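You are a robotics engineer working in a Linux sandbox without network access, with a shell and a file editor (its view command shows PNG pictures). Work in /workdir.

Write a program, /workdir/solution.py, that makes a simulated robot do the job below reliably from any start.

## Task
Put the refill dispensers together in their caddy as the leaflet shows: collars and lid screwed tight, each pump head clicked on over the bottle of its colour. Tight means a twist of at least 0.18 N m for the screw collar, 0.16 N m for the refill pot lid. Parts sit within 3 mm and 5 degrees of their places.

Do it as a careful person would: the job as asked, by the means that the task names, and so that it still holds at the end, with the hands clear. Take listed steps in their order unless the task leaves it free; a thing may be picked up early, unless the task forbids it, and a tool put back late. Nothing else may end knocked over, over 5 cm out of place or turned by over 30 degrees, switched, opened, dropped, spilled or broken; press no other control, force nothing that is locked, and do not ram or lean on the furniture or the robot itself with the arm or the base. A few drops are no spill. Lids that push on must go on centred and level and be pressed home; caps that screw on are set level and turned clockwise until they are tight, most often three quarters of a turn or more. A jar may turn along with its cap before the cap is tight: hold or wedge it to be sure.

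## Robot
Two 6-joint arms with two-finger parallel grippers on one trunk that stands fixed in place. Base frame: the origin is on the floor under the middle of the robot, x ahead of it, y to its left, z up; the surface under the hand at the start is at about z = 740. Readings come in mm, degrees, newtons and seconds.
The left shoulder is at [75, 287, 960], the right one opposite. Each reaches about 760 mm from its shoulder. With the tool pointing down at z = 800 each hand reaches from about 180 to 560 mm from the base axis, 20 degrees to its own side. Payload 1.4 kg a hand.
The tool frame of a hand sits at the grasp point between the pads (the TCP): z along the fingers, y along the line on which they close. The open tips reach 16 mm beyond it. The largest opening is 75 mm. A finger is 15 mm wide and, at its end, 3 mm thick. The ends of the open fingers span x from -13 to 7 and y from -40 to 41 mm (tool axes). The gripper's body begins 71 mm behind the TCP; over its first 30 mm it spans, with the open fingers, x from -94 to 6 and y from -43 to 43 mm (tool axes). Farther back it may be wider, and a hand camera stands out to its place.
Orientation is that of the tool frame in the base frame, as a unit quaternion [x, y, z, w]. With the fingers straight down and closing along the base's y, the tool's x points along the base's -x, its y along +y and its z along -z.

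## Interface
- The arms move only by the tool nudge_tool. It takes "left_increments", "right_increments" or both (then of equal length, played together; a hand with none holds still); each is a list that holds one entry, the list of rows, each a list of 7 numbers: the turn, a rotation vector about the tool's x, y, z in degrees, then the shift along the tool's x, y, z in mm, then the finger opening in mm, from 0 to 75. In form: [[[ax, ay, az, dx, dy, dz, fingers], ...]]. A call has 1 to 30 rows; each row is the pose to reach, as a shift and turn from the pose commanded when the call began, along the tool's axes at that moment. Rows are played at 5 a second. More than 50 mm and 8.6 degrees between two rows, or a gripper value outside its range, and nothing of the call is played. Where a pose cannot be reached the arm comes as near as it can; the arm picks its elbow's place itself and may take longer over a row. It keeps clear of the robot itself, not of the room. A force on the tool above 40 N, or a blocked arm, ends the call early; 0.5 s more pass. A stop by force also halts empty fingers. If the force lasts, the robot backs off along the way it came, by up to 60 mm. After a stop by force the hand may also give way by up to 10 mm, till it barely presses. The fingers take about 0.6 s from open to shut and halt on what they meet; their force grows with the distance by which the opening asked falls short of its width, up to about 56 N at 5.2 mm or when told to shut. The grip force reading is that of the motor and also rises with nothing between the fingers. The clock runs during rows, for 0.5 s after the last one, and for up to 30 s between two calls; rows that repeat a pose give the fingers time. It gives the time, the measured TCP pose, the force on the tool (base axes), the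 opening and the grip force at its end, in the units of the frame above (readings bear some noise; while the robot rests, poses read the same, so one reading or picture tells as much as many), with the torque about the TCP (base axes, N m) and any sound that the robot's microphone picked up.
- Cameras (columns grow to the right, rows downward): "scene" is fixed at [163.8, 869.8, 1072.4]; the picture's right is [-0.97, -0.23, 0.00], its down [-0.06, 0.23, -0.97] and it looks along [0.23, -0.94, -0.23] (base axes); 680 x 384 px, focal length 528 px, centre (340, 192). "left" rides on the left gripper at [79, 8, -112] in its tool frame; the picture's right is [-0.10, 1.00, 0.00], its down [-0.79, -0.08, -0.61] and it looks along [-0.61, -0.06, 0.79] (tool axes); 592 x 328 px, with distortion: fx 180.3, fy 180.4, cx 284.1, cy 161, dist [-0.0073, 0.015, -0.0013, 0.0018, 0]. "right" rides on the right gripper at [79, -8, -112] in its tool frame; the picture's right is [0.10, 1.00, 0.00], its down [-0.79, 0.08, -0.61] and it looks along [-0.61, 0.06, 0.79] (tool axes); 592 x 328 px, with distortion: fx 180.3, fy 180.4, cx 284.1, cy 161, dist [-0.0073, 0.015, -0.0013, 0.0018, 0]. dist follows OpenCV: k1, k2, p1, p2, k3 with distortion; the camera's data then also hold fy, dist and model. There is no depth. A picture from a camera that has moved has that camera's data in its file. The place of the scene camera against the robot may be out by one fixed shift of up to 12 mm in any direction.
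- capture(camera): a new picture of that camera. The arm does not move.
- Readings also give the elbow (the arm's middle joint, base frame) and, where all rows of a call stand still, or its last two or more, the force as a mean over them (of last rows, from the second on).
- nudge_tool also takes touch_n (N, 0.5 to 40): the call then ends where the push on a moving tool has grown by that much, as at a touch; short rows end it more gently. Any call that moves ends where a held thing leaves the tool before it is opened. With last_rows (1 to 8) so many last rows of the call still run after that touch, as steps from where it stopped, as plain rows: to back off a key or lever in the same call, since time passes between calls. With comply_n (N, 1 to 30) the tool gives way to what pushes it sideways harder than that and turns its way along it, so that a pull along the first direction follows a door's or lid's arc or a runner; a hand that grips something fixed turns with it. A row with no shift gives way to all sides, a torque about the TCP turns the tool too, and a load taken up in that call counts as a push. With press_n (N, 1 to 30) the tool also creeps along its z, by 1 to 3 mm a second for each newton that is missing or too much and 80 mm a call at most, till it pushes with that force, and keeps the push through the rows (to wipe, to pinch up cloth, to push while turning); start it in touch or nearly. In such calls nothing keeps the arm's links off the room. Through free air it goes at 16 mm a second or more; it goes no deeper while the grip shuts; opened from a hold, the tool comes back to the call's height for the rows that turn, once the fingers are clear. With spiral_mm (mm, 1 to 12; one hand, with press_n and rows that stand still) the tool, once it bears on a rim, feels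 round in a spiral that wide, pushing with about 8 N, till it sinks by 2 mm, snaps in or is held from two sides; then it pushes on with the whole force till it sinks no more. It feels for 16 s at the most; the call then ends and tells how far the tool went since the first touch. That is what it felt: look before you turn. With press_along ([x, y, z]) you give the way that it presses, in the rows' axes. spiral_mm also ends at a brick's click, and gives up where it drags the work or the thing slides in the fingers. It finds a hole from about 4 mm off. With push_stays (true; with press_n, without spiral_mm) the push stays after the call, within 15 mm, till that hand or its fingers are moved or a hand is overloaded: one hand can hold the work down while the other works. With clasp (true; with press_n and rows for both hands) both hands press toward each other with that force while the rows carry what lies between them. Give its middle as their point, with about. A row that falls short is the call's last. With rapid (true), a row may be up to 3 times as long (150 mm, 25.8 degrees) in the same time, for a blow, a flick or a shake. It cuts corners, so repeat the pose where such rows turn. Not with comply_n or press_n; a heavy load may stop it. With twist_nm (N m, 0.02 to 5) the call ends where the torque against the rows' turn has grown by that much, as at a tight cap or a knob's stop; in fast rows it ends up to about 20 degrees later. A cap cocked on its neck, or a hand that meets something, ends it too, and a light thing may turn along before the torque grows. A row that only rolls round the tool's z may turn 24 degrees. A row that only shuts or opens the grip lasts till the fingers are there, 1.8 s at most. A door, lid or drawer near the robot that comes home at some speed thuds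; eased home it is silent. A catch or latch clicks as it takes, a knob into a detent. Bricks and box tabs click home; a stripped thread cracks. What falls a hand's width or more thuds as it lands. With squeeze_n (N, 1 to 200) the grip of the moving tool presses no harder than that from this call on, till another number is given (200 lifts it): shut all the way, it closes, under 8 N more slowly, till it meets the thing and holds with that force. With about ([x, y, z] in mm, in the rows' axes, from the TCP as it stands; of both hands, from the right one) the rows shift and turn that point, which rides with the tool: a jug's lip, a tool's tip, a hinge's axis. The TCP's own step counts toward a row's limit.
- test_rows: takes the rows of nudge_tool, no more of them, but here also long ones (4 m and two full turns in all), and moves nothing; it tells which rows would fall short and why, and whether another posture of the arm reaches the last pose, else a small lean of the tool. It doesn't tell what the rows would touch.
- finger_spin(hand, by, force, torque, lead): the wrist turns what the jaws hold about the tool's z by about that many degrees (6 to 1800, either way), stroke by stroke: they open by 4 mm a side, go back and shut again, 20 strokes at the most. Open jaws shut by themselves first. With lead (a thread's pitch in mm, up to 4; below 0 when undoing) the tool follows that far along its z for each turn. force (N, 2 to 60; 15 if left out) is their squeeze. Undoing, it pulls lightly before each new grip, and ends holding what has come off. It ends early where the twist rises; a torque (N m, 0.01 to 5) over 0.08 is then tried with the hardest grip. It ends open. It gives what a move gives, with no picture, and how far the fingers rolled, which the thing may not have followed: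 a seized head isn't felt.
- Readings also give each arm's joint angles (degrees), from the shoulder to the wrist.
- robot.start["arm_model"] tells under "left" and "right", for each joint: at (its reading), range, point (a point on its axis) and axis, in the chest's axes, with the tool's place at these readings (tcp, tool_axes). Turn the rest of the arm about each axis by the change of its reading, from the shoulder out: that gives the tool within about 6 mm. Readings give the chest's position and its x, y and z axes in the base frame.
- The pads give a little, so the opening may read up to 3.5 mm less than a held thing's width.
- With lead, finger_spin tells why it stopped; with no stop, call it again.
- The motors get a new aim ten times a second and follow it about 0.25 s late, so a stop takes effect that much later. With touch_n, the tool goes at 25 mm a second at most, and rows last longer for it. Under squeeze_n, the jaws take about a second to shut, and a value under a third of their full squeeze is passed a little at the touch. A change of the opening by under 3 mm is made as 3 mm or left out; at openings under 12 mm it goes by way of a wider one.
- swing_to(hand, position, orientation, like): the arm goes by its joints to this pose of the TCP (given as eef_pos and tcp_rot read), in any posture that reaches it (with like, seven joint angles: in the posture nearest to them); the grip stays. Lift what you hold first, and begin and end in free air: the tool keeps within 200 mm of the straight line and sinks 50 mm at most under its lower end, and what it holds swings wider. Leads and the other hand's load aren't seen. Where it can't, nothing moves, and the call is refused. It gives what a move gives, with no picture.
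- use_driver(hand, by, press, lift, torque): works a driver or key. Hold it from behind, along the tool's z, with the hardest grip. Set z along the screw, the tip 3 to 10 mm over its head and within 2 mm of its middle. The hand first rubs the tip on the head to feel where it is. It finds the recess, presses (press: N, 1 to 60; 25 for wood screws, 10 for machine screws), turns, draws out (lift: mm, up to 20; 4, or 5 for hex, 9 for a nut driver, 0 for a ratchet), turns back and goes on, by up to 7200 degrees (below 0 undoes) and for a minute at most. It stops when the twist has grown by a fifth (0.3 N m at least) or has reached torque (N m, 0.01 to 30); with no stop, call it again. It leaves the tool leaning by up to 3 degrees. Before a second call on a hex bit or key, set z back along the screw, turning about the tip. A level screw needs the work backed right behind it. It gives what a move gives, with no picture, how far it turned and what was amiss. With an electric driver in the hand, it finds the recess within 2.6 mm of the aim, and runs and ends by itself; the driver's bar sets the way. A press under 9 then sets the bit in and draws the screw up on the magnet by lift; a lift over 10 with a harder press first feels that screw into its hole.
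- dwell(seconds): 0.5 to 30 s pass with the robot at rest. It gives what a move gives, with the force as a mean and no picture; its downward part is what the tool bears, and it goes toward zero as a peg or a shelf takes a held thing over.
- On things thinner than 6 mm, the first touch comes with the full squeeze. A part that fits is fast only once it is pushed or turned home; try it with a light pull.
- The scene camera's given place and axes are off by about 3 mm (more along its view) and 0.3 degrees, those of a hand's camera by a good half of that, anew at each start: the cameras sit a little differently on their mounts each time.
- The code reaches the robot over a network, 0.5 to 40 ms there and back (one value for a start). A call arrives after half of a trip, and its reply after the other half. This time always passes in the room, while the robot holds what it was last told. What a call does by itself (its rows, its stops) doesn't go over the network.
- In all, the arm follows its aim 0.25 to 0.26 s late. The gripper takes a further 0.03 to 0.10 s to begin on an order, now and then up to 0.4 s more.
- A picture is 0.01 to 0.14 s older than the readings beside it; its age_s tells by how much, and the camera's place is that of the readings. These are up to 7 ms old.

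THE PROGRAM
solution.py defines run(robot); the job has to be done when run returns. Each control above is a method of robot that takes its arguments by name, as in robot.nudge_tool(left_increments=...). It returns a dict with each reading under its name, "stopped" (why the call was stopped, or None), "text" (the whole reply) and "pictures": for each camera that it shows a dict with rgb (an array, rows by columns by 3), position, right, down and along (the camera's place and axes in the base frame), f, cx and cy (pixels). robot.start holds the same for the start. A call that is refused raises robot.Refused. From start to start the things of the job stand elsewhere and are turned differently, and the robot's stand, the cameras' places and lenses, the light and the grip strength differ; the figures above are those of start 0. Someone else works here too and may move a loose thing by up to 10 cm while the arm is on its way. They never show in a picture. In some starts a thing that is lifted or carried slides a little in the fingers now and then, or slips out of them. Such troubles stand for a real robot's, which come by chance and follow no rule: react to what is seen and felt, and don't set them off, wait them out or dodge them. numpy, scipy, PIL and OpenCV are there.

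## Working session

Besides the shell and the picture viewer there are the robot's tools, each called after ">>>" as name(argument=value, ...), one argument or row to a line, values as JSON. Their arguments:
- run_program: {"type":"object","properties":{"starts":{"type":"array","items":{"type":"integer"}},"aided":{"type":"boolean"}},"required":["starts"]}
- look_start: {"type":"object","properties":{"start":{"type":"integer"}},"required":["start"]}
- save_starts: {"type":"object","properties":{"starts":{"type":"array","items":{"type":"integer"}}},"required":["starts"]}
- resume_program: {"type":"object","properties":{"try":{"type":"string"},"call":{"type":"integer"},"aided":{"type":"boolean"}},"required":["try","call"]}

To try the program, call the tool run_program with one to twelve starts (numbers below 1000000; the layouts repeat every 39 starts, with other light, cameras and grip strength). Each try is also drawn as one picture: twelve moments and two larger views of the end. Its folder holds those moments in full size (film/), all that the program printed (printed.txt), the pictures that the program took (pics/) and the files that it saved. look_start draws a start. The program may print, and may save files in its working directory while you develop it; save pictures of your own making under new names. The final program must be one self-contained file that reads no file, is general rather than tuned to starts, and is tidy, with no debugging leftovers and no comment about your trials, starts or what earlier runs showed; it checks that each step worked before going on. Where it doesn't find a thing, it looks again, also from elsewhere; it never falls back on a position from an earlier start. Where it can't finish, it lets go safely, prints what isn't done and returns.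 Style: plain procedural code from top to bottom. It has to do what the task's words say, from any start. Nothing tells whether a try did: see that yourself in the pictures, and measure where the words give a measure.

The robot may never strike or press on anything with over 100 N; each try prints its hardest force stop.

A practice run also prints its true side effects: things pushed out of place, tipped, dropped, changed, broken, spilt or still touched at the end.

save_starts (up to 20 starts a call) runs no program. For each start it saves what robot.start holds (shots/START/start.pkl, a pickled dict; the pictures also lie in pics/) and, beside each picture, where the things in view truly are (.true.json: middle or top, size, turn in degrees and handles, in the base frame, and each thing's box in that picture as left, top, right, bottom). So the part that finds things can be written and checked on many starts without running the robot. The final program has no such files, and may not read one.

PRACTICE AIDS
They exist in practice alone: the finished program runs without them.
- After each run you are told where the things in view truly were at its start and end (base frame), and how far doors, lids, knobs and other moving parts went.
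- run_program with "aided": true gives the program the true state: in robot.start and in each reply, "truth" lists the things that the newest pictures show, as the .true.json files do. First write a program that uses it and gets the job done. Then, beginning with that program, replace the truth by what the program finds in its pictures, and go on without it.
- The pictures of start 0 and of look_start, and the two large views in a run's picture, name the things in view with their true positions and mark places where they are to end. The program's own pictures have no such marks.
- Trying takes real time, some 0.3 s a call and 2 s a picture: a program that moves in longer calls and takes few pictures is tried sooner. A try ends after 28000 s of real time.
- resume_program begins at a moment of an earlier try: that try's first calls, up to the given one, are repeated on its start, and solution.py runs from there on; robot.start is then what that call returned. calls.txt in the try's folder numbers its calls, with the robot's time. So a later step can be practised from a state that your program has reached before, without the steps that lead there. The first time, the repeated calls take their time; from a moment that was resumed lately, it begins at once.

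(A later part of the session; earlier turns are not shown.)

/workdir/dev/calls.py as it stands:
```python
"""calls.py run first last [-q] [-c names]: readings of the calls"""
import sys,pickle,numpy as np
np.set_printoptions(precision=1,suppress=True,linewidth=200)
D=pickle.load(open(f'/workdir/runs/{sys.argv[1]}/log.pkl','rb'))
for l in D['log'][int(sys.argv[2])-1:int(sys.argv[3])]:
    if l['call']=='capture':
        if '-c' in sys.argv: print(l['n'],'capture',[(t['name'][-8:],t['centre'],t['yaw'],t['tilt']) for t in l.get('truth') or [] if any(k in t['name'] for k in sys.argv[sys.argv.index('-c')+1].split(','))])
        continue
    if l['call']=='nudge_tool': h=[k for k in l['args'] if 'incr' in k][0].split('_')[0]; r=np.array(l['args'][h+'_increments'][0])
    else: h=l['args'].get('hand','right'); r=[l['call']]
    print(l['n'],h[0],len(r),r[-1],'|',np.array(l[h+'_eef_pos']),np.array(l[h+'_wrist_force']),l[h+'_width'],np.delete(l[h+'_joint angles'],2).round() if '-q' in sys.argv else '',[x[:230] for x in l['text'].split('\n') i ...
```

>>> run_program(
  starts=[38,28,15,16,26,34,40,41,43,46,47,48],
  aided=true,
)

```text
start 38: the program ran to its end; ended at 1540 s after 821 calls; force stops 0; side effects: none; picture: runs/041_start38/film.png
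truly, at the start (base frame, mm): bottle caddy middle [396.0, 31.0, 755.0], turned 114.0 degrees; cleanser dispenser middle [441.0, 259.0, 795.0], turned 43.0 degrees; pump insert middle [468.0, -173.0, 812.0], turned -93.0 degrees; toner dispenser middle [464.0, 345.0, 795.0], turned 97.0 degrees; pump insert middle [465.0, -243.0, 812.0], turned -93.0 degrees; lotion dispenser middle [545.0, 190.0, 787.0], turned -165.0 degrees; pump insert middle [462.0, -313.0, 812.0], turned -93.0 degrees; refill pot middle [370.0, 340.0, 776.0], turned -90.0 degrees; screw collar middle [406.0, -148.0, 756.0], turned -134.0 degrees; pump head middle [560.0, -225.0, 749.0], turned -111.0 degrees; screw collar middle [356.0, -265.0, 756.0], turned -143.0 degrees; pump head middle [328.0, -307.0, 757.0], turned -93.0 degrees; screw collar middle [577.0, -293.0, 748.0], turned 167.0 degrees; pump head middle [351.0, -161.0, 757.0], turned -10.0 degrees; refill pot lid middle [370.0, 260.0, 756.0], turned -90.0 degrees; bottle board middle [415.0, 300.0, 745.0], turned -90.0 degrees
truly, at the end (base frame, mm): bottle caddy middle [318.0, 25.0, 755.0], turned 88.0 degrees; cleanser dispenser middle [314.0, -68.0, 795.0], turned 88.0 degrees; pump insert middle [319.0, 57.0, 816.0], turned -75.0 degrees; toner dispenser middle [317.0, -6.0, 795.0], turned -3.0 degrees; pump insert middle [316.0, -6.0, 816.0], turned -101.0 degrees; lotion dispenser middle [319.0, 56.0, 795.0], turned 87.0 degrees; pump insert middle [315.0, -68.0, 816.0], turned -83.0 degrees; refill pot middle [322.0, 118.0, 776.0], turned -93.0 degrees; screw collar middle [317.0, -6.0, 838.0], turned -95.0 degrees; pump head middle [323.0, -68.0, 871.0], turned 88.0 degrees; screw collar middle [314.0, -68.0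, 838.0], turned 131.0 degrees; pump head middle [325.0, -7.0, 871.0], turned 88.0 degrees; screw collar middle [319.0, 56.0, 838.0], turned 102.0 degrees; pump head middle [327.0, 56.0, 871.0], turned 88.0 degrees; refill pot lid middle [322.0, 118.0, 801.0], turned 124.0 degrees; bottle board middle [415.0, 300.0, 745.0], turned -90.0 degrees
[821] All done.

start 28: the program ran to its end; ended at 1584 s after 809 calls; force stops 0; side effects: none; picture: runs/041_start28/film.png
truly, at the start (base frame, mm): bottle caddy middle [453.0, 1.0, 755.0], turned -156.0 degrees; cleanser dispenser middle [510.0, 235.0, 795.0], turned -90.0 degrees; pump insert middle [530.0, -185.0, 812.0], turned -90.0 degrees; toner dispenser middle [510.0, 365.0, 795.0], turned -90.0 degrees; pump insert middle [530.0, -255.0, 812.0], turned -90.0 degrees; lotion dispenser middle [607.0, 175.0, 787.0], turned 176.0 degrees; pump insert middle [530.0, -325.0, 812.0], turned -90.0 degrees; refill pot middle [420.0, 340.0, 776.0], turned -90.0 degrees; screw collar middle [485.0, -160.0, 756.0], turned 40.0 degrees; pump head middle [390.0, -313.0, 757.0], turned 138.0 degrees; screw collar middle [472.0, -229.0, 756.0], turned 95.0 degrees; pump head middle [626.0, -219.0, 749.0], turned 162.0 degrees; screw collar middle [621.0, -329.0, 748.0], turned -139.0 degrees; pump head middle [559.0, -122.0, 749.0], turned -167.0 degrees; refill pot lid middle [403.0, 225.0, 756.0], turned 127.0 degrees; bottle board middle [465.0, 300.0, 745.0], turned -90.0 degrees
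truly, at the end (base frame, mm): bottle caddy middle [313.0, 18.0, 755.0], turned 88.0 degrees; cleanser dispenser middle [310.0, -76.0, 795.0], turned -93.0 degrees; pump insert middle [310.0, -76.0, 816.0], turned -92.0 degrees; toner dispenser middle [312.0, -13.0, 795.0], turned 177.0 degrees; pump insert middle [312.0, -14.0, 816.0], turned -103.0 degrees; lotion dispenser middle [314.0, 48.0, 795.0], turned 87.0 degrees; pump insert middle [314.0, 49.0, 816.0], turned -67.0 degrees; refill pot middle [317.0, 111.0, 776.0], turned 176.0 degrees; screw collar middle [312.0, -13.0, 838.0], turned -133.0 degrees; pump head middle [318.0, -76.0, 871.0], turned 87.0 degrees; screw collar middle [310.0, -76.0, 838.0], turned 123.0 degrees; pump head middle [321.0, -14.0, 871.0], turned 88.0 degrees; screw collar middle [314.0, 48.0, 838.0], turned -142.0 degrees; pump head middle [323.0, 48.0, 871.0], turned 88.0 degrees; refill pot lid middle [317.0, 111.0, 801.0], turned 18.0 degrees; bottle board middle [465.0, 300.0, 745.0], turned -90.0 degrees
[809] All done.

start 15: the program ran to its end; ended at 1701 s after 859 calls; force stops 0; side effects: none; picture: runs/041_start15/film.png
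truly, at the start (base frame, mm): bottle caddy middle [401.0, 36.0, 755.0], turned -16.0 degrees; cleanser dispenser middle [355.0, 243.0, 795.0], turned -102.0 degrees; pump insert middle [480.0, -185.0, 812.0], turned -90.0 degrees; toner dispenser middle [460.0, 365.0, 795.0], turned -90.0 degrees; pump insert middle [480.0, -255.0, 812.0], turned -90.0 degrees; lotion dispenser middle [572.0, 338.0, 787.0], turned -150.0 degrees; pump insert middle [480.0, -325.0, 812.0], turned -90.0 degrees; refill pot middle [341.0, 325.0, 776.0], turned -92.0 degrees; screw collar middle [429.0, -174.0, 756.0], turned -36.0 degrees; pump head middle [398.0, -333.0, 757.0], turned 146.0 degrees; screw collar middle [339.0, -347.0, 756.0], turned 79.0 degrees; pump head middle [561.0, -354.0, 749.0], turned 144.0 degrees; screw collar middle [428.0, -248.0, 756.0], turned 75.0 degrees; pump head middle [377.0, -187.0, 757.0], turned 24.0 degrees; refill pot lid middle [401.0, 320.0, 756.0], turned -92.0 degrees; pump board middle [415.0, -255.0, 789.0], turned -90.0 degrees
truly, at the end (base frame, mm): bottle caddy middle [318.0, 21.0, 755.0], turned 90.0 degrees; cleanser dispenser middle [318.0, -72.0, 795.0], turned -90.0 degrees; pump insert middle [318.0, 53.0, 816.0], turned -83.0 degrees; toner dispenser middle [318.0, -9.0, 795.0], turned 179.0 degrees; pump insert middle [318.0, -10.0, 816.0], turned -76.0 degrees; lotion dispenser middle [318.0, 52.0, 795.0], turned 89.0 degrees; pump insert middle [319.0, -71.0, 816.0], turned -66.0 degrees; refill pot middle [318.0, 114.0, 776.0], turned -91.0 degrees; screw collar middle [318.0, 52.0, 838.0], turned 145.0 degrees; pump head middle [327.0, -71.0, 871.0], turned 93.0 degrees; screw collar middle [318.0, -72.0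, 838.0], turned 150.0 degrees; pump head middle [327.0, -10.0, 871.0], turned 91.0 degrees; screw collar middle [318.0, -9.0, 838.0], turned 101.0 degrees; pump head middle [327.0, 53.0, 871.0], turned 90.0 degrees; refill pot lid middle [318.0, 114.0, 801.0], turned 117.0 degrees; bottle board middle [415.0, 300.0, 745.0], turned -90.0 degrees
[667] the blue head on its bottle: it is not where it was
[859] All done.

start 16: the program ran to its end; ended at 924 s after 432 calls; force stops 0; side effects: rd pump board is still touched; rd collar1 is still touched; picture: runs/041_start16/film.png
truly, at the start (base frame, mm): bottle caddy middle [432.0, 40.0, 755.0], turned 149.0 degrees; cleanser dispenser middle [441.0, 281.0, 795.0], turned 95.0 degrees; pump insert middle [480.0, -135.0, 812.0], turned -90.0 degrees; toner dispenser middle [460.0, 415.0, 795.0], turned -90.0 degrees; pump insert middle [480.0, -205.0, 812.0], turned -90.0 degrees; lotion dispenser middle [361.0, 323.0, 795.0], turned 161.0 degrees; pump insert middle [480.0, -275.0, 812.0], turned -90.0 degrees; refill pot middle [370.0, 390.0, 776.0], turned -90.0 degrees; screw collar middle [410.0, -135.0, 756.0], turned -90.0 degrees; pump head middle [554.0, -194.0, 749.0], turned -11.0 degrees; screw collar middle [435.0, -185.0, 756.0], turned 1.0 degrees; pump head middle [336.0, -260.0, 757.0], turned -112.0 degrees; screw collar middle [420.0, -259.0, 756.0], turned -121.0 degrees; pump head middle [267.0, -195.0, 747.0], turned -103.0 degrees; refill pot lid middle [563.0, 299.0, 748.0], turned -74.0 degrees; pump board middle [415.0, -205.0, 789.0], turned -90.0 degrees
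truly, at the end (base frame, mm): bottle caddy middle [300.0, 62.0, 755.0], turned 90.0 degrees; cleanser dispenser middle [300.0, -31.0, 795.0], turned 90.0 degrees; pump insert middle [300.0, 94.0, 816.0], turned -87.0 degrees; toner dispenser middle [301.0, 32.0, 795.0], turned -180.0 degrees; pump insert middle [301.0, 32.0, 816.0], turned -85.0 degrees; lotion dispenser middle [300.0, 94.0, 795.0], turned 90.0 degrees; pump insert middle [300.0, -32.0, 816.0], turned -71.0 degrees; refill pot middle [300.0, 156.0, 776.0], turned -180.0 degrees; pump head middle [554.0, -194.0, 749.0], turned -11.0 degrees; screw collar middle [467.0, -221.0, 756.0], turned 88.0 degrees; pump head middle [427.0, -409.0, 749.0], turned -105.0 degrees; screw collar middle [505.0, -228.0, 756.0], turned -32.0 degrees; pump head middle [258.0, -191.0, 747.0], turned -99.0 degrees; refill pot lid middle [563.0, 299.0, 748.0], turned -74.0 degrees; pump board middle [410.0, -218.0, 789.0], turned -1.0 degrees; pyjama shorts middle [606.0, -467.0, 774.0], its own corners (two of the hem, then the upper outer ends) [[616.0, -421.0, 741.0], [487.0, -430.0, 741.0], [488.0, -534.0, 745.0], [636.0, -560.0, 742.0]], the middle of its top edge [530.0, -487.0, 741.0], 18% lying open
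[318] a collar on the green bottle: it is not where it was
[366] a collar on the green bottle: something is in the way
[379] a collar on the green bottle: the arm has been stopped
[399] a collar on the green bottle: something is in the way
[404] getting clear: something is in the way
[409] getting clear: something is in the way
[414] getting clear: something is in the way
[417] the hands clear: something is in the way
[422] getting clear: something is in the way
[427] getting clear: something is in the way
[432] getting clear: something is in the way
[432] Not done: a collar on the green bottle; a collar on the blue bottle; a collar on the pink bottle; the green head on its bottle; the blue head on its bottle; the pink head on its bottle; the lid

start 26: the program ran to its end; ended at 2204 s after 1105 calls; force stops 0; side effects: none; picture: runs/041_start26/film.png
truly, at the start (base frame, mm): bottle caddy middle [470.0, 69.0, 755.0], turned -26.0 degrees; cleanser dispenser middle [526.0, 265.0, 795.0], turned -99.0 degrees; pump insert middle [530.0, -135.0, 812.0], turned -90.0 degrees; toner dispenser middle [470.0, 415.0, 795.0], turned 144.0 degrees; pump insert middle [530.0, -205.0, 812.0], turned -90.0 degrees; lotion dispenser middle [471.0, 259.0, 795.0], turned 174.0 degrees; pump insert middle [530.0, -275.0, 812.0], turned -90.0 degrees; refill pot middle [434.0, 345.0, 776.0], turned -22.0 degrees; screw collar middle [460.0, -135.0, 756.0], turned -90.0 degrees; pump head middle [385.0, -192.0, 757.0], turned -9.0 degrees; screw collar middle [624.0, -180.0, 748.0], turned -145.0 degrees; pump head middle [430.0, -232.0, 757.0], turned -138.0 degrees; pump head middle [503.0, -353.0, 747.0], turned 6.0 degrees; refill pot lid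 middle [410.0, 282.0, 756.0], turned -85.0 degrees; bottle board middle [491.0, 336.0, 745.0], turned -99.0 degrees
truly, at the end (base frame, mm): bottle caddy middle [298.0, 0.0, 755.0], turned 87.0 degrees; cleanser dispenser middle [294.0, -93.0, 795.0], turned -94.0 degrees; pump insert middle [294.0, -93.0, 816.0], turned -89.0 degrees; toner dispenser middle [297.0, -31.0, 795.0], turned -2.0 degrees; pump insert middle [296.0, -32.0, 816.0], turned -95.0 degrees; lotion dispenser middle [300.0, 31.0, 795.0], turned 89.0 degrees; pump insert middle [299.0, 31.0, 816.0], turned -77.0 degrees; refill pot middle [302.0, 93.0, 776.0], turned -94.0 degrees; screw collar middle [294.0, -93.0, 838.0], turned 123.0 degrees; pump head middle [302.0, -93.0, 871.0], turned 87.0 degrees; screw collar middle [297.0, -31.0, 838.0], turned 142.0 degrees; pump head middle [305.0, -32.0, 871.0], turned 88.0 degrees; screw collar middle [300.0, 31.0, 838.0], turned 31.0 degrees; pump head middle [308.0, 31.0, 871.0], turned 87.0 degrees; refill pot lid middle [302.0, 93.0, 801.0], turned 125.0 degrees; bottle board middle [491.0, 336.0, 745.0], turned -99.0 degrees
[812] the pink head on its bottle: the fingers shut to 17 mm instead of 35 mm
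[899] the pink head on its bottle: no grip takes it there
[1105] All done.

start 34: the program ran to its end; ended at 1661 s after 789 calls; force stops 0; side effects: none; picture: runs/041_start34/film.png
truly, at the start (base frame, mm): bottle caddy middle [477.0, -67.0, 755.0], turned 159.0 degrees; cleanser dispenser middle [510.0, 185.0, 795.0], turned -90.0 degrees; pump insert middle [530.0, -235.0, 812.0], turned -90.0 degrees; toner dispenser middle [481.0, 323.0, 795.0], turned 86.0 degrees; pump insert middle [530.0, -305.0, 812.0], turned -90.0 degrees; lotion dispenser middle [620.0, 202.0, 787.0], turned -176.0 degrees; pump insert middle [530.0, -375.0, 812.0], turned -90.0 degrees; refill pot middle [481.0, 254.0, 776.0], turned -75.0 degrees; screw collar middle [460.0, -235.0, 756.0], turned -90.0 degrees; pump head middle [407.0, -328.0, 757.0], turned 110.0 degrees; screw collar middle [477.0, -316.0, 756.0], turned -75.0 degrees; pump head middle [586.0, -396.0, 749.0], turned -43.0 degrees; screw collar middle [425.0, -396.0, 756.0], turned 96.0 degrees; pump head middle [331.0, -286.0, 749.0], turned 168.0 degrees; refill pot lid middle [620.0, 291.0, 748.0], turned -156.0 degrees; pump board middle [465.0, -305.0, 789.0], turned -90.0 degrees
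truly, at the end (base frame, mm): bottle caddy middle [316.0, -21.0, 755.0], turned 90.0 degrees; cleanser dispenser middle [316.0, -114.0, 795.0], turned -92.0 degrees; pump insert middle [316.0, -115.0, 816.0], turned -109.0 degrees; toner dispenser middle [317.0, -52.0, 795.0], turned 0.0 degrees; pump insert middle [316.0, -52.0, 816.0], turned -90.0 degrees; lotion dispenser middle [316.0, 10.0, 795.0], turned 90.0 degrees; pump insert middle [315.0, 9.0, 816.0], turned -60.0 degrees; refill pot middle [316.0, 73.0, 776.0], turned 0.0 degrees; screw collar middle [361.0, -474.0, 755.0], turned -40.0 degrees; pump head middle [408.0, -328.0, 757.0], turned 110.0 degrees; screw collar middle [477.0, -315.0, 756.0], turned -77.0 degrees; pump head middle [586.0, -396.0, 749.0], turned -43.0 degrees; screw collar middle [316.0, -114.0, 838.0], turned 152.0 degrees; pump head middle [331.0, -286.0, 749.0], turned 168.0 degrees; refill pot lid middle [620.0, 291.0, 748.0], turned -156.0 degrees; pump board middle [466.0, -305.0, 789.0], turned -90.0 degrees
[397] a collar on the blue bottle: it is not where it was
[440] a collar on the blue bottle: it is not where it was
[454] a collar on the blue bottle: it is not where it was
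[514] a collar on the blue bottle: it is not where it was
[529] a collar on the blue bottle: it is not where it was
[613] a collar on the blue bottle: it is not where it was
[745] a collar on the blue bottle: no grip takes it there
[786] a collar on the blue bottle: the fingers shut to 18 mm instead of 30 mm
[789] Not done: a collar on the blue bottle; a collar on the pink bottle; the green head on its bottle; the blue head on its bottle; the pink head on its bottle; the lid on the pot

start 40: the program ran to its end; ended at 1566 s after 801 calls; force stops 0; side effects: none; picture: runs/041_start40/film.png
truly, at the start (base frame, mm): bottle caddy middle [431.0, 27.0, 755.0], turned -43.0 degrees; cleanser dispenser middle [597.0, 172.0, 787.0], turned -46.0 degrees; pump insert middle [522.0, -178.0, 812.0], turned -91.0 degrees; toner dispenser middle [503.0, 345.0, 795.0], turned -12.0 degrees; pump insert middle [521.0, -248.0, 812.0], turned -91.0 degrees; lotion dispenser middle [627.0, 336.0, 787.0], turned 25.0 degrees; pump insert middle [521.0, -318.0, 812.0], turned -91.0 degrees; refill pot middle [511.0, 270.0, 776.0], turned 66.0 degrees; screw collar middle [470.0, -167.0, 756.0], turned -64.0 degrees; pump head middle [444.0, -244.0, 757.0], turned -36.0 degrees; screw collar middle [620.0, -348.0, 748.0], turned 56.0 degrees; pump head middle [380.0, -299.0, 757.0], turned -101.0 degrees; screw collar middle [608.0, -213.0, 748.0], turned -77.0 degrees; pump head middle [409.0, -153.0, 757.0], turned -100.0 degrees; refill pot lid middle [431.0, 300.0, 756.0], turned -47.0 degrees; pump board middle [456.0, -247.0, 789.0], turned -91.0 degrees
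truly, at the end (base frame, mm): bottle caddy middle [316.0, 24.0, 755.0], turned 90.0 degrees; cleanser dispenser middle [316.0, -69.0, 795.0], turned -90.0 degrees; pump insert middle [316.0, 54.0, 816.0], turned -86.0 degrees; toner dispenser middle [316.0, -7.0, 795.0], turned -91.0 degrees; pump insert middle [316.0, -6.0, 816.0], turned -92.0 degrees; lotion dispenser middle [316.0, 55.0, 795.0], turned -91.0 degrees; pump insert middle [316.0, -69.0, 816.0], turned -62.0 degrees; refill pot middle [316.0, 117.0, 776.0], turned 88.0 degrees; screw collar middle [316.0, -69.0, 838.0], turned 150.0 degrees; pump head middle [324.0, -69.0, 871.0], turned 91.0 degrees; screw collar middle [316.0, 55.0, 838.0], turned 25.0 degrees; pump head middle [324.0, -6.0, 871.0], turned 89.0 degrees; screw collar middle [316.0, -7.0, 838.0], turned 13.0 degrees; pump head middle [324.0, 55.0, 871.0], turned 91.0 degrees; refill pot lid middle [316.0, 117.0, 801.0], turned 171.0 degrees; bottle board middle [465.0, 300.0, 745.0], turned -90.0 degrees
[801] All done.

start 41: the program ran to its end; ended at 1663 s after 888 calls; force stops 0; side effects: none; picture: runs/041_start41/film.png
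truly, at the start (base frame, mm): bottle caddy middle [420.0, 30.0, 755.0], turned -161.0 degrees; cleanser dispenser middle [444.0, 173.0, 795.0], turned -123.0 degrees; pump insert middle [480.0, -235.0, 812.0], turned -90.0 degrees; toner dispenser middle [452.0, 295.0, 795.0], turned 29.0 degrees; pump insert middle [480.0, -305.0, 812.0], turned -90.0 degrees; lotion dispenser middle [570.0, 224.0, 787.0], turned -70.0 degrees; pump insert middle [480.0, -375.0, 812.0], turned -90.0 degrees; refill pot middle [370.0, 290.0, 776.0], turned -90.0 degrees; screw collar middle [410.0, -235.0, 756.0], turned -90.0 degrees; pump head middle [358.0, -253.0, 757.0], turned 95.0 degrees; screw collar middle [413.0, -281.0, 756.0], turned -10.0 degrees; pump head middle [433.0, -386.0, 757.0], turned -110.0 degrees; screw collar middle [572.0, -331.0, 748.0], turned -74.0 degrees; pump head middle [308.0, -422.0, 749.0], turned -143.0 degrees; refill pot lid middle [376.0, 216.0, 756.0], turned -73.0 degrees; pump board middle [415.0, -305.0, 789.0], turned -90.0 degrees
truly, at the end (base frame, mm): bottle caddy middle [312.0, -19.0, 755.0], turned 89.0 degrees; cleanser dispenser middle [310.0, -112.0, 795.0], turned -93.0 degrees; pump insert middle [309.0, -113.0, 816.0], turned -109.0 degrees; toner dispenser middle [311.0, -50.0, 795.0], turned -93.0 degrees; pump insert middle [311.0, -51.0, 816.0], turned -79.0 degrees; lotion dispenser middle [313.0, 12.0, 795.0], turned 177.0 degrees; pump insert middle [313.0, 12.0, 816.0], turned -82.0 degrees; refill pot middle [314.0, 74.0, 776.0], turned -93.0 degrees; screw collar middle [310.0, -112.0, 838.0], turned 131.0 degrees; pump head middle [318.0, -113.0, 871.0], turned 90.0 degrees; screw collar middle [311.0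, -50.0, 838.0], turned -171.0 degrees; pump head middle [319.0, -51.0, 871.0], turned 87.0 degrees; screw collar middle [313.0, 12.0, 838.0], turned -8.0 degrees; pump head middle [321.0, 12.0, 871.0], turned 90.0 degrees; refill pot lid middle [314.0, 74.0, 801.0], turned 167.0 degrees; pump board middle [415.0, -303.0, 789.0], turned -90.0 degrees
[888] All done.

start 43: the program ran to its end; ended at 1877 s after 985 calls; force stops 0; side effects: none; picture: runs/041_start43/film.png
truly, at the start (base frame, mm): bottle caddy middle [429.0, 3.0, 755.0], turned -148.0 degrees; cleanser dispenser middle [460.0, 235.0, 795.0], turned -90.0 degrees; pump insert middle [480.0, -185.0, 812.0], turned -90.0 degrees; toner dispenser middle [460.0, 365.0, 795.0], turned -90.0 degrees; pump insert middle [480.0, -255.0, 812.0], turned -90.0 degrees; lotion dispenser middle [561.0, 307.0, 787.0], turned 66.0 degrees; pump insert middle [480.0, -325.0, 812.0], turned -90.0 degrees; refill pot middle [370.0, 340.0, 776.0], turned -90.0 degrees; screw collar middle [342.0, -197.0, 756.0], turned 33.0 degrees; pump head middle [346.0, -255.0, 757.0], turned -90.0 degrees; screw collar middle [434.0, -275.0, 756.0], turned 146.0 degrees; pump head middle [558.0, -359.0, 749.0], turned -69.0 degrees; screw collar middle [574.0, -233.0, 748.0], turned -174.0 degrees; pump head middle [323.0, -387.0, 749.0], turned 17.0 degrees; refill pot lid middle [539.0, 170.0, 748.0], turned 52.0 degrees; bottle board middle [415.0, 300.0, 745.0], turned -90.0 degrees
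truly, at the end (base frame, mm): bottle caddy middle [318.0, 17.0, 755.0], turned 90.0 degrees; cleanser dispenser middle [317.0, -76.0, 795.0], turned -91.0 degrees; pump insert middle [319.0, 48.0, 816.0], turned -109.0 degrees; toner dispenser middle [318.0, -15.0, 795.0], turned 180.0 degrees; pump insert middle [318.0, -14.0, 816.0], turned -67.0 degrees; lotion dispenser middle [318.0, 48.0, 795.0], turned 0.0 degrees; pump insert middle [317.0, -75.0, 816.0], turned -76.0 degrees; refill pot middle [319.0, 110.0, 776.0], turned 179.0 degrees; screw collar middle [317.0, -76.0, 838.0], turned -8.0 degrees; pump head middle [326.0, -76.0, 871.0], turned 89.0 degrees; screw collar middle [318.0, -15.0, 838.0], turned 172.0 degrees; pump head middle [327.0, -15.0, 871.0], turned 88.0 degrees; screw collar middle [318.0, 48.0, 838.0], turned -114.0 degrees; pump head middle [327.0, 48.0, 871.0], turned 89.0 degrees; refill pot lid middle [319.0, 110.0, 801.0], turned 0.0 degrees; pump board middle [417.0, -255.0, 789.0], turned -89.0 degrees
[705] the pink head on its bottle: something is in the way
[747] the pink head on its bottle: it does not sit in its place
[985] All done.

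start 46: the program ran to its end; ended at 1555 s after 845 calls; force stops 0; side effects: none; picture: runs/041_start46/film.png
truly, at the start (base frame, mm): bottle caddy middle [371.0, -110.0, 755.0], turned -171.0 degrees; cleanser dispenser middle [410.0, 135.0, 795.0], turned -90.0 degrees; pump insert middle [409.0, -259.0, 812.0], turned -88.0 degrees; toner dispenser middle [429.0, 283.0, 795.0], turned -95.0 degrees; pump insert middle [411.0, -329.0, 812.0], turned -88.0 degrees; lotion dispenser middle [521.0, 236.0, 787.0], turned 141.0 degrees; pump insert middle [413.0, -399.0, 812.0], turned -88.0 degrees; refill pot middle [320.0, 240.0, 776.0], turned -90.0 degrees; screw collar middle [308.0, -249.0, 756.0], turned -2.0 degrees; pump head middle [293.0, -388.0, 757.0], turned -53.0 degrees; screw collar middle [516.0, -405.0, 748.0], turned -37.0 degrees; pump head middle [509.0, -465.0, 749.0], turned 126.0 degrees; screw collar middle [519.0, -329.0, 748.0], turned -53.0 degrees; pump head middle [265.0, -255.0, 757.0], turned -166.0 degrees; refill pot lid middle [310.0, 143.0, 756.0], turned 163.0 degrees; pump board middle [346.0, -331.0, 789.0], turned -88.0 degrees
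truly, at the end (base frame, mm): bottle caddy middle [298.0, -55.0, 755.0], turned 90.0 degrees; cleanser dispenser middle [298.0, -148.0, 795.0], turned 179.0 degrees; pump insert middle [298.0, -148.0, 816.0], turned -92.0 degrees; toner dispenser middle [298.0, -86.0, 795.0], turned 179.0 degrees; pump insert middle [297.0, -87.0, 816.0], turned -74.0 degrees; lotion dispenser middle [298.0, -24.0, 795.0], turned 89.0 degrees; pump insert middle [298.0, -25.0, 816.0], turned -58.0 degrees; refill pot middle [298.0, 38.0, 776.0], turned -92.0 degrees; screw collar middle [298.0, -148.0, 838.0], turned -64.0 degrees; pump head middle [306.0, -149.0, 871.0], turned 89.0 degrees; screw collar middle [298.0, -86.0, 838.0], turned -9.0 degrees; pump head middle [306.0, -87.0, 871.0], turned 90.0 degrees; screw collar middle [298.0, -24.0, 838.0], turned -9.0 degrees; pump head middle [307.0, -25.0, 871.0], turned 89.0 degrees; refill pot lid middle [298.0, 38.0, 801.0], turned 55.0 degrees; pump board middle [346.0, -331.0, 789.0], turned -88.0 degrees
[845] All done.

start 47: the program ran to its end; ended at 1492 s after 759 calls; force stops 0; side effects: none; picture: runs/041_start47/film.png
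truly, at the start (base frame, mm): bottle caddy middle [440.0, -71.0, 755.0], turned -81.0 degrees; cleanser dispenser middle [507.0, 227.0, 787.0], turned -50.0 degrees; pump insert middle [429.0, -289.0, 812.0], turned -91.0 degrees; toner dispenser middle [378.0, 278.0, 795.0], turned 6.0 degrees; pump insert middle [427.0, -359.0, 812.0], turned -91.0 degrees; lotion dispenser middle [524.0, 155.0, 787.0], turned -118.0 degrees; pump insert middle [426.0, -429.0, 812.0], turned -91.0 degrees; refill pot middle [345.0, 213.0, 776.0], turned -118.0 degrees; screw collar middle [334.0, -279.0, 756.0], turned -31.0 degrees; pump head middle [294.0, -357.0, 757.0], turned -91.0 degrees; pump head middle [382.0, -332.0, 757.0], turned -115.0 degrees; screw collar middle [362.0, -394.0, 756.0], turned 76.0 degrees; pump head middle [274.0, -268.0, 757.0], turned 42.0 degrees; refill pot lid middle [324.0, 129.0, 756.0], turned 56.0 degrees; pump board middle [362.0, -358.0, 789.0], turned -91.0 degrees; bottle board middle [365.0, 200.0, 745.0], turned -90.0 degrees
truly, at the end (base frame, mm): bottle caddy middle [345.0, -69.0, 755.0], turned 61.0 degrees; cleanser dispenser middle [300.0, -150.0, 795.0], turned -120.0 degrees; pump insert middle [360.0, -41.0, 816.0], turned -119.0 degrees; toner dispenser middle [330.0, -96.0, 795.0], turned -30.0 degrees; pump insert middle [330.0, -95.0, 816.0], turned -105.0 degrees; lotion dispenser middle [360.0, -41.0, 795.0], turned 61.0 degrees; pump insert middle [300.0, -149.0, 816.0], turned -93.0 degrees; refill pot middle [390.0, 13.0, 776.0], turned -31.0 degrees; screw collar middle [300.0, -150.0, 838.0], turned -123.0 degrees; pump head middle [307.0, -154.0, 871.0], turned 59.0 degrees; screw collar middle [360.0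, -41.0, 838.0], turned 32.0 degrees; pump head middle [338.0, -99.0, 871.0], turned 60.0 degrees; screw collar middle [330.0, -96.0, 838.0], turned 151.0 degrees; pump head middle [368.0, -45.0, 871.0], turned 61.0 degrees; refill pot lid middle [390.0, 13.0, 801.0], turned -78.0 degrees; pump board middle [362.0, -358.0, 789.0], turned -91.0 degrees
[759] All done.

start 48: the program ran to its end; ended at 1478 s after 786 calls; force stops 0; side effects: none; picture: runs/041_start48/film.png
truly, at the start (base frame, mm): bottle caddy middle [361.0, -5.0, 755.0], turned -5.0 degrees; cleanser dispenser middle [369.0, 214.0, 795.0], turned 65.0 degrees; pump insert middle [432.0, -190.0, 812.0], turned -95.0 degrees; toner dispenser middle [367.0, 353.0, 795.0], turned -178.0 degrees; pump insert middle [427.0, -260.0, 812.0], turned -95.0 degrees; lotion dispenser middle [290.0, 241.0, 795.0], turned -79.0 degrees; pump insert middle [421.0, -329.0, 812.0], turned -95.0 degrees; refill pot middle [504.0, 175.0, 768.0], turned 159.0 degrees; screw collar middle [327.0, -187.0, 756.0], turned 5.0 degrees; pump head middle [304.0, -277.0, 757.0], turned -96.0 degrees; screw collar middle [523.0, -325.0, 748.0], turned -6.0 degrees; pump head middle [380.0, -270.0, 757.0], turned 74.0 degrees; screw collar middle [351.0, -324.0, 756.0], turned -95.0 degrees; pump head middle [272.0, -203.0, 757.0], turned -58.0 degrees; refill pot lid middle [495.0, 311.0, 748.0], turned 94.0 degrees; pump board middle [362.0, -254.0, 789.0], turned -95.0 degrees
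truly, at the end (base frame, mm): bottle caddy middle [307.0, 27.0, 755.0], turned 88.0 degrees; cleanser dispenser middle [304.0, -66.0, 795.0], turned 87.0 degrees; pump insert middle [309.0, 59.0, 816.0], turned -75.0 degrees; toner dispenser middle [306.0, -3.0, 795.0], turned 87.0 degrees; pump insert middle [307.0, -3.0, 816.0], turned -83.0 degrees; lotion dispenser middle [309.0, 58.0, 795.0], turned -92.0 degrees; pump insert middle [304.0, -65.0, 816.0], turned -79.0 degrees; refill pot middle [311.0, 120.0, 776.0], turned 87.0 degrees; screw collar middle [304.0, -66.0, 838.0], turned -79.0 degrees; pump head middle [312.0, -66.0, 871.0], turned 88.0 degrees; screw collar middle [309.0, 58.0, 838.0], turned -37.0 degrees; pump head middle [315.0, -3.0, 871.0], turned 89.0 degrees; screw collar middle [306.0, -3.0, 838.0], turned -5.0 degrees; pump head middle [317.0, 59.0, 871.0], turned 88.0 degrees; refill pot lid middle [311.0, 120.0, 801.0], turned -87.0 degrees; bottle board middle [349.0, 289.0, 745.0], turned -89.0 degrees
[596] the blue head on its bottle: it is not where it was
[786] All done.
```

```bash
cd /workdir; for f in runs/041_*/full.txt; do echo $(echo $f | cut -c15-16) $(grep tightened $f | awk '{printf "%s/%s%s ", $3,$4,substr($5,1,1)}'); done; awk -F'[][]' '$2>=305' runs/041_start16/full.txt | cut -c1-220 | head -70
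```

```text
15 737/108T 741/4T 738/110T 740/2T 735/107T 741/6T 551/30T 552/1T
16
26 754/126T 772/19T 792/20T 796/4T 747/118T 758/11T 751/124T 769/18T 788/19T 807/20T 828/21T 832/4T 542/22T 548/6T
28 740/112T 743/3T 738/110T 741/3T 748/120T 751/2T 548/27T 549/1T
34 737/110T 739/2T
38 753/124T 756/3T 736/107T 739/3T 752/124T 768/17T 787/18T 807/21T 812/4T 550/29T 554/3T
40 738/109T 742/4T 736/108T 739/4T 738/109T 740/2T 545/24T 550/6T
41 746/118T 757/11T 738/110T 740/2T 753/124T 770/17T 787/18T 806/18T 826/20T 830/4T 542/35T 549/7T
43 744/116T 755/11T 752/123T 769/18T 773/4T 747/119T 751/4T 503/86T 552/49T 556/3T
46 753/126T 772/19T 776/3T 745/117T 756/11T 751/122T 767/16T 785/18T 804/19T 809/5T 541/34T 545/4T
47 744/116T 754/10T 740/112T 742/2T 743/115T 751/8T 539/137T 548/9T
48 738/110T 741/3T 750/122T 751/2T 739/110T 741/2T 551/30T 553/2T
[305]   hover [-0.8  -0.67 34.19 -0.09  0.1   0.05]
[307]   touch [-0.44 -0.3  29.06 -0.01  0.04  0.07]
[308]   wiggle [-3.71 -6.19 22.55 -1.15  0.7   0.07]
[309]   down [-2.34 -4.03 13.72  0.06  0.02  0.03]
[313]   refit caddy 339 0.93 0.0 [-0.59  0.33 -0.    0.07 -0.01  0.22]
[313]   refit bottle 59 0.98 0.004 [-0.34  0.01 -0.01  0.    0.   -0.05]
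[313]   refit insert 59 0.94 0.005 [-0.06  0.15  0.72 -0.04  0.06 -0.  ]
[313]   seat True [-0.06  0.15  0.72 -0.04  0.06 -0.  ]
[313] == checkpoint 313 a collar on the green bottle 55
[313] STEP a collar on the green bottle
[315]   find collar gold [(0.91, 0.8, [423.0, -136.0], 0), (0.57, 0.8, [413.0, -133.0], 90), (0.51, 0.8, [426.0, -132.0], 180)]
[315]  plan collar gold [ 422.67 -136.4   756.5 ] 0 34 66 30 [((1.3), 'right', (90, (0.0), 0), (270, (0.0), 0), ([312.36, -30.21, 835.48]), 0)]
[318]   refit collar 75 0.08 -0.003 [-0.38  2.06  0.   -0.   -0.    0.  ]
[318] a collar on the green bottle: it is not where it was
[322]   refit caddy 210 0.89 0.002 [ 0.2  -0.92  0.16 -0.03  0.07 -0.22]
[324]   find collar gold []
[324]   find collar gold [(0.89, 0.86, [503.0, -141.0], 0), (0.57, 0.86, [504.0, -141.0], 180), (0.44, 0.82, [495.0, -138.0], 90)]
[328]   find collar gold [(0.9, 0.84, [504.0, -142.0], 0), (0.51, 0.84, [503.0, -142.0], 180), (0.45, 0.81, [494.0, -142.0], 90)]
[328]  plan collar gold [ 503.57 -142.14  756.5 ] 0 45 0 30 []
[328]  drag 8.235489868182722 left [[   0.26    0.51    0.82  502.54]
[339]   find collar gold []
[339]   find collar gold [(0.79, 0.87, [501.0, -140.0], 0), (0.46, 0.87, [502.0, -141.0], 180), (0.39, 0.78, [494.0, -141.0], 90)]
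[344]   find collar gold [(0.89, 0.83, [501.0, -141.0], 0), (0.53, 0.82, [492.0, -139.0], 90), (0.5, 0.83, [501.0, -141.0], 180)]
[344]  plan collar gold [ 501.14 -141.07  756.5 ] 0 29 0 30 []
[344]  drag 7.751822361968323 left [[   0.26    0.51    0.82  500.59]
[356]   find collar gold []
[356]   find collar gold [(0.88, 0.86, [498.0, -138.0], 0), (0.49, 0.86, [499.0, -139.0], 180), (0.39, 0.78, [493.0, -135.0], 90)]
[361]   find collar gold [(0.89, 0.82, [497.0, -139.0], 0), (0.51, 0.82, [488.0, -143.0], 90), (0.42, 0.82, [500.0, -140.0], 180)]
[361]  plan collar gold [ 497.25 -139.4   756.5 ] 0 21 1 30 [((18.0), 'left', (255, (52.5), 0), (210, (52.5), 0), ([312.33, -31.07, 835.69]), 0), ((19.6), 'left', (255, (52.5), 0), (330, (45.0), 0), ([ 375., -150.,  748.
[365]   refit collar 0 0.0 0.0 [0. 0. 0. 0. 0. 0.]
[365]   refit collar 1 0.88 -0.009 [-2.54 -0.06  0.    0.   -0.    0.  ]
[366] a collar on the green bottle: something is in the way
[370]   refit caddy 206 0.85 0.001 [0.11 0.17 0.09 0.01 0.08 0.26]
[373]   find collar gold [(0.87, 0.83, [497.0, -139.0], 0), (0.47, 0.8, [484.0, -147.0], 90), (0.43, 0.83, [498.0, -139.0], 180)]
[373]  plan collar gold [ 496.51 -139.24  756.5 ] 0 37 1 30 [((20.4), 'left', (240, (52.5), 0), (210, (52.5), 0), ([313.01, -30.92, 835.76]), 0), ((22.0), 'left', (240, (52.5), 0), (330, (45.0), 0), ([ 375., -150.,  748.
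[377]   refit collar 0 0.0 0.0 [0. 0. 0. 0. 0. 0.]
[377]   refit collar 0 0.0 0.0 [0. 0. 0. 0. 0. 0.]
[379]   aim here [ 0.09 -0.53  0.78 -0.15 -0.18 -0.07] 47.1
[379] a collar on the green bottle: the arm has been stopped
[383]   refit caddy 152 0.72 0.002 [-0.06  0.62  0.25  0.03  0.05  0.05]
[386]   find collar gold [(0.88, 0.83, [497.0, -140.0], 0), (0.46, 0.83, [499.0, -140.0], 180), (0.33, 0.79, [486.0, -133.0], 90)]
[386]  plan collar gold [ 497.   -139.52  756.5 ] 0 39 0 30 [((27.2), 'left', (225, (52.5), 8), (330, (45.0), 8), ([ 375., -150.,  748.]), 0)]
[390]   refit collar 7 0.98 -0.001 [-1.06  0.43 -0.17 -0.    0.    0.  ]
[390]   refit collar 7 0.98 -0.004 [-0.98  0.07 -0.16 -0.    0.    0.  ]
[392]   refit collar 0 0.0 0.0 [0. 0. 0. 0. 0. 0.]
[392]   refit collar 7 0.98 -0.004 [-0.98  0.07 -0.16 -0.    0.    0.  ]
[395]   refit collar 0 0.0 0.0 [0. 0. 0. 0. 0. 0.]
[395]   shut 29.1 [ 3.37  0.26  1.85 -0.35 -0.07  1.04]
[397]   load collar 0 0.0 0.0 [0. 0. 0. 0. 0. 0.] 29.1
[397]   travel lacks 2.2
[399] a collar on the green bottle: something is in the way
[403]   load collar 37 0.05 -0.001 [ 0.   -0.01  0.   -0.   -0.   -0.  ] 29.1
[404] getting clear: something is in the way
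[408]   load collar 38 0.09 0.015 [-0.    0.17 -0.    0.01  0.    0.  ] 29.1
[409] getting clear: something is in the way
[413]   load collar 38 0.05 0.001 [-0. -0. -0. -0. -0.  0.] 29.1
[414] getting clear: something is in the way
[414] == checkpoint 414 the hands clear 138
[414] STEP the hands clear
[416]   load collar 37 0.07 0.005 [-0.    0.04 -0.    0.    0.    0.  ] 29.1
[417] the hands clear: something is in the way
[421]   load collar 37 0.08 0.006 [-0.    0.01 -0.01 -0.   -0.   -0.  ] 29.1
[422] getting clear: something is in the way
[426]   load collar 37 0.08 0.03 [-0.01  0.28 -0.02  0.01 -0.    0.  ] 29.1
[427] getting clear: something is in the way
[431]   load collar 37 0.1 0.017 [-0.01  0.2  -0.    0.01  0.    0.  ] 29.1
[432] getting clear: something is in the way
[432] Not done: a collar on the green bottle; a collar on the blue bottle; a collar on the pink bottle; the green head on its bottle; the blue head on its bottle; the pink head on its bottle; the lid on the pot
```

```bash
cd /workdir && awk '/STEP a collar on the pink/{c=1} /STEP the green head/{c=0} c' runs/041_start26/full.txt | grep -E "stroke|tighten|seat|refit caddy" | cut -c1-120 | awk '/tighten /{printf "%s:%s ", $3,$4; next} {print}' | cut -c1-400
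```

```text
[527]   refit caddy 211 0.69 0.002 [-0.31 -0.95  0.17  0.02 -0.01 -0.27]
[529]   refit caddy 218 0.67 0.001 [ 0.04 -0.1   0.07 -0.01 -0.02 -0.02]
[532]   refit caddy 222 0.72 0.001 [-0.59 -0.24  0.11 -0.02 -0.   -0.03]
[542]   refit caddy 224 0.65 0.001 [-0.01  0.68  0.08 -0.02 -0.01  0.19]
[545]   refit caddy 222 0.72 -0.0 [-0.36 -0.81 -0.03 -0.05 -0.   -0.21]
[557]   refit caddy 223 0.73 0.001 [ 0.52  0.06  0.15 -0.01 -0.02 -0.07]
[557]   seat True [ 0.23 -0.2   0.18 -0.22 -0.43  0.  ]
[557]   strokes right 0 -141 69
[559]   refit caddy 380 0.6 -0.001 [ 0.7   1.33 -0.13  0.13  0.06  0.32]
[563]   stroke 209 False 0.04 [-1.96  0.35 -0.52] 29.1
[570]   stroke 418 False 0.02 [-2.3   0.45 -2.06] 29.6
[579]   stroke 628 False 0.0 [-2.4   0.19 -1.11] 29.9
[586]   stroke 730 True -0.03 [-1.91 -0.93  0.09] 29.9
-35.7:0.14 -37.2:0.18 -38.9:0.14 -40.7:0.14 -42.7:0.09 -45.2:0.03 -47.3:0.08 -48.6:0.2 -49.6:0.21 -50.7:0.24 -51.5:0.25 -52.1:0.32 -53.0:0.28 -53.4:0.3 -54.1:0.25 -54.5:0.3 -54.9:0.33 [603]   tightened 751 124 True
67.3:0.25 65.1:0.3 63.1:0.25 60.6:0.16 57.8:0.15 54.9:0.06 53.3:0.23 51.9:0.39 51.3:0.3 [617]   tightened 769 18 True
67.2:0.26 66.2:0.27 64.2:0.22 62.5:0.23 60.1:0.2 57.5:0.12 54.7:0.05 52.6:0.25 51.3:0.32 50.4:0.32 [632]   tightened 788 19 True
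67.2:0.28 65.8:0.29 64.2:0.28 62.7:0.22 60.6:0.25 58.5:0.2 55.8:0.17 52.7:0.05 51.2:0.26 50.3:0.4 49.4:0.29 [648]   tightened 807 20 True
67.7:0.28 66.7:0.35 65.3:0.28 63.8:0.31 62.3:0.25 60.6:0.24 58.4:0.21 56.2:0.13 53.6:0.09 51.0:0.06 49.7:0.28 48.7:0.36 47.9:0.4 [666]   tightened 828 21 True
67.3:0.26 66.4:0.36 65.2:0.35 [674]   tightened 832 4 True
[678]   refit caddy 373 0.64 -0.001 [-0.56  0.35 -0.06  0.15  0.05 -0.61]
[678]   seat True [-0.27 -0.57  0.79  0.6  -0.45  0.  ]
```

```bash
cd /workdir && awk -F'[][]' '$2>=328 && $2<=344' runs/041_start16/full.txt | head -3 | cut -c1-200; grep -A4 " drag " runs/041_start16/full.txt | cut -c1-150 | head -12; python3 dev/calls.py 041_start16 328 356 -q -c "collar,pump board" | cut -c1-250; cat tmp/f.py
```

```text
[328]   find collar gold [(0.9, 0.84, [504.0, -142.0], 0), (0.51, 0.84, [503.0, -142.0], 180), (0.45, 0.81, [494.0, -142.0], 90)]
[328]  plan collar gold [ 503.57 -142.14  756.5 ] 0 45 0 30 []
[328]  drag 8.235489868182722 left [[   0.26    0.51    0.82  502.54]
[328]  drag 8.235489868182722 left [[   0.26    0.51    0.82  502.54]
 [   0.97   -0.14   -0.22 -141.86]
 [  -0.      0.85   -0.53  776.48]
 [   0.      0.      0.      1.  ]] [-48.32  12.86  -0.  ]
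[339]   find collar gold []
--
[344]  drag 7.751822361968323 left [[   0.26    0.51    0.82  500.59]
 [   0.97   -0.14   -0.22 -140.92]
 [  -0.      0.85   -0.53  776.48]
 [   0.      0.      0.      1.  ]] [-48.3   12.94  -0.  ]
[356]   find collar gold []
328 capture [('w collar', [491.0, -139.0, 756.0], -94.0, 0), ('w collar', [435.0, -185.0, 756.0], 1.0, 0), ('w collar', [420.0, -259.0, 756.0], -121.0, 0), ('mp board', [415.0, -205.0, 789.0], -90.0, 0)]
329 r 16 [   4.4   25.3   29.3  200.4 -112.  -164.9   75. ] | [ 295.9 -338.1  969.8] [2.1 0.  0.4] 75.0 [ -8.   4. 103.  75.  90.  -3.] 
330 l 30 [ -39.   -57.   101.3  -85.3 -473.1   72.3    0. ] | [ 457.7 -107.3  883.5] [0.9 2.4 1.4] 0.0 [ 59.  47.  82.   6. 127. -59.] 
331 l 10 [ -1.1  -0.9   1.5 -14.8 -69.   41.4   0. ] | [ 451.2 -121.6  805.4] [0.  1.  0.5] 0.0 [ 60.  58.  82.  -6. 128. -60.] 
332 l 5 [ -0.2   0.    0.3  -2.5 -21.7  12.9   0. ] | [ 449.6 -122.4  780.2] [-3.5  7.3  4.1] 0.0 [ 61.  62.  82.  -9. 128. -60.] 
333 l 23 [ 0.7  0.1 -0.1  2.1 24.4 46.   0. ] | [ 498.7 -134.1  776.4] [-1.9  2.8  0.3] 0.0 [ 57.  70.  67.  -4. 126. -63.] 
334 l 18 [  2.5   0.1   1.4   4.3 -48.8 -38.8   0. ] | [ 447.9 -113.9  754.8] [ 1.9 -1.3 -1.5] 0.0 [ 60.  64.  82.  -9. 128. -60.] 
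335 l 2 [-1.   0.5 -0.4  1.5  3.7  3.1  0. ] | [ 448.8 -113.3  755.1] [-0.8  0.8  0.9] 0.0 [ 60.  64.  82.  -9. 128. -60.] 
336 l 5 [ -2.1  -0.7  -1.2  -5.3  23.4 -11.9   0. ] | [ 450.1 -119.   773.9] [ 1.4 -1.4 -2. ] 0.0 [ 60.  62.  82.  -9. 128. -60.] 
337 l 5 [  0.6   0.3   0.3   3.7  19.4 -12.5   0. ] | [ 451.  -118.3  799.6] [ 0.9 -1.2 -2.1] 0.0 [ 60.  59.  83.  -6. 128. -60.] 
338 l 30 [ 14.3  16.7 -90.5  -9.8  39.8 -49.5  75. ] | [ 429.5 -125.7  868.2] [ 0.3 -1.1  0.3] 75.0 [ 54.  53.  56.  43. 115.  36.] 
339 capture [('w collar', [488.0, -138.0, 756.0], -94.0, 0), ('w collar', [435.0, -185.0, 756.0], 1.0, 0), ('w collar', [420.0, -259.0, 756.0], -121.0, 0), ('mp board', [415.0, -205.0, 789.0], -90.0, 0)]
340 l 29 [  -5.9   39.8  -21.5  126.7  431.9 -210.    75. ] | [292.2 339.1 970.1] [-1.2 -1.  -1.6] 75.0 [ -9.   5. 103.  76.  91.   2.] 
341 r 16 [   3.2  -25.4    5.  -166.   227.4   66.9   75. ] | [ 476.9 -131.2  897.3] [-1.9  0.1  0.1] 75.0 [ 25.  33.  81.  48. 105.  33.] 
342 capture [('w collar', [488.0, -138.0, 756.0], -94.0, 0), ('w collar', [435.0, -185.0, 756.0], 1.0, 0), ('w collar', [420.0, -259.0, 756.0], -121.0, 0), ('mp board', [415.0, -205.0, 789.0], -90.0, 0)]
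343 r 11 [-14.9  -1.  -31.7   1.3  -8.3   0.5  75. ] | [ 474.6 -137.3  892.7] [ 0.7  0.6 -1.3] 75.0 [22. 29. 88. 40. 91. -2.] 
344 capture [('w collar', [488.0, -138.0, 756.0], -94.0, 0), ('w collar', [435.0, -185.0, 756.0], 1.0, 0), ('w collar', [420.0, -259.0, 756.0], -121.0, 0), ('mp board', [415.0, -205.0, 789.0], -90.0, 0)]
345 r 16 [   4.5   25.3   29.4  199.6 -112.5 -164.6   75. ] | [ 295.  -337.9  970. ] [2.5 0.5 1.2] 75.0 [ -8.   4. 103.  75.  90.  -3.] 
346 l 30 [ -39.   -57.   101.4  -84.6 -472.5   91.8    0. ] | [ 455.4 -107.3  865.5] [-1.6  5.   0.1] 0.0 [ 59.  49.  83.   3. 128. -58.] 
347 l 9 [ -1.1  -0.9   1.5 -14.2 -53.   30.3   0. ] | [ 449.  -119.8  804.7] [-0.4  2.4  1.2] 0.0 [ 61.  58.  84.  -7. 128. -60.] 
348 l 5 [ -0.2   0.    0.2  -2.5 -21.7  12.9   0. ] | [ 446.8 -119.9  778.3] [-1.3  1.9  1.6] 0.0 [ 61.  61.  83. -10. 128. -60.] 
349 l 23 [ 0.7  0.1 -0.1  2.1 24.4 46.1  0. ] | [ 496.7 -132.7  776.6] [-1.3  3.2  1.4] 0.0 [ 57.  69.  68.  -4. 126. -63.] 
350 l 18 [  2.5   0.1   1.4   4.3 -48.7 -38.8   0. ] | [ 445.2 -114.1  755.6] [ 4.1 -7.8 -3.4] 0.0 [ 60.  64.  83. -10. 128. -60.] 
351 l 2 [-0.9  0.1 -0.5  0.1  4.   2.4  0. ] | [ 445.8 -113.4  755.2] [-1.   0.7 -0.8] 0.0 [ 60.  64.  83. -10. 128. -60.] 
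352 l 5 [ -2.1  -0.3  -1.1  -4.   23.  -11.1   0. ] | [ 447.7 -119.8  777. ] [-3.5  8.   4.1] 0.0 [ 61.  62.  83. -10. 128. -60.] 
353 l 5 [  0.3   0.1   0.    1.9  22.  -14.1   0. ] | [ 448.6 -119.3  804.1] [ 4.9 -7.  -3.5] 0.0 [ 61.  58.  83.  -6. 128. -60.] 
354 l 30 [ 14.4  17.2 -90.3  -8.3  37.1 -47.9  75. ] | [ 427.7 -124.7  868.1] [-4.6  5.7 -0.2] 74.4 [ 54.  53.  57.  42. 115.  36.] 
355 l 1 [ 0.  0.  0.  0.  0.  0. 75.] | [ 427.8 -124.6  868.4] [-0.8  1.2  0.3] 74.4 [ 54.  53.  57.  42. 115.  36.] 
356 capture [('w collar', [485.0, -137.0, 756.0], -93.0, 0), ('w collar', [435.0, -185.0, 756.0], 1.0, 0), ('w collar', [420.0, -259.0, 756.0], -121.0, 0), ('mp board', [415.0, -205.0, 789.0], -90.0, 0)]
"""f.py run a b: the log lines of these calls"""
import sys,re
for l in open(f'/workdir/runs/{sys.argv[1]}/full.txt'):
    m=re.match(r'\[(\d+)\]',l)
    if m and int(sys.argv[2])<=int(m[1])<=int(sys.argv[3]): print(re.sub(r'\s+',' ',l)[:int(sys.argv[4]) if len(sys.argv)>4 else 170])
```

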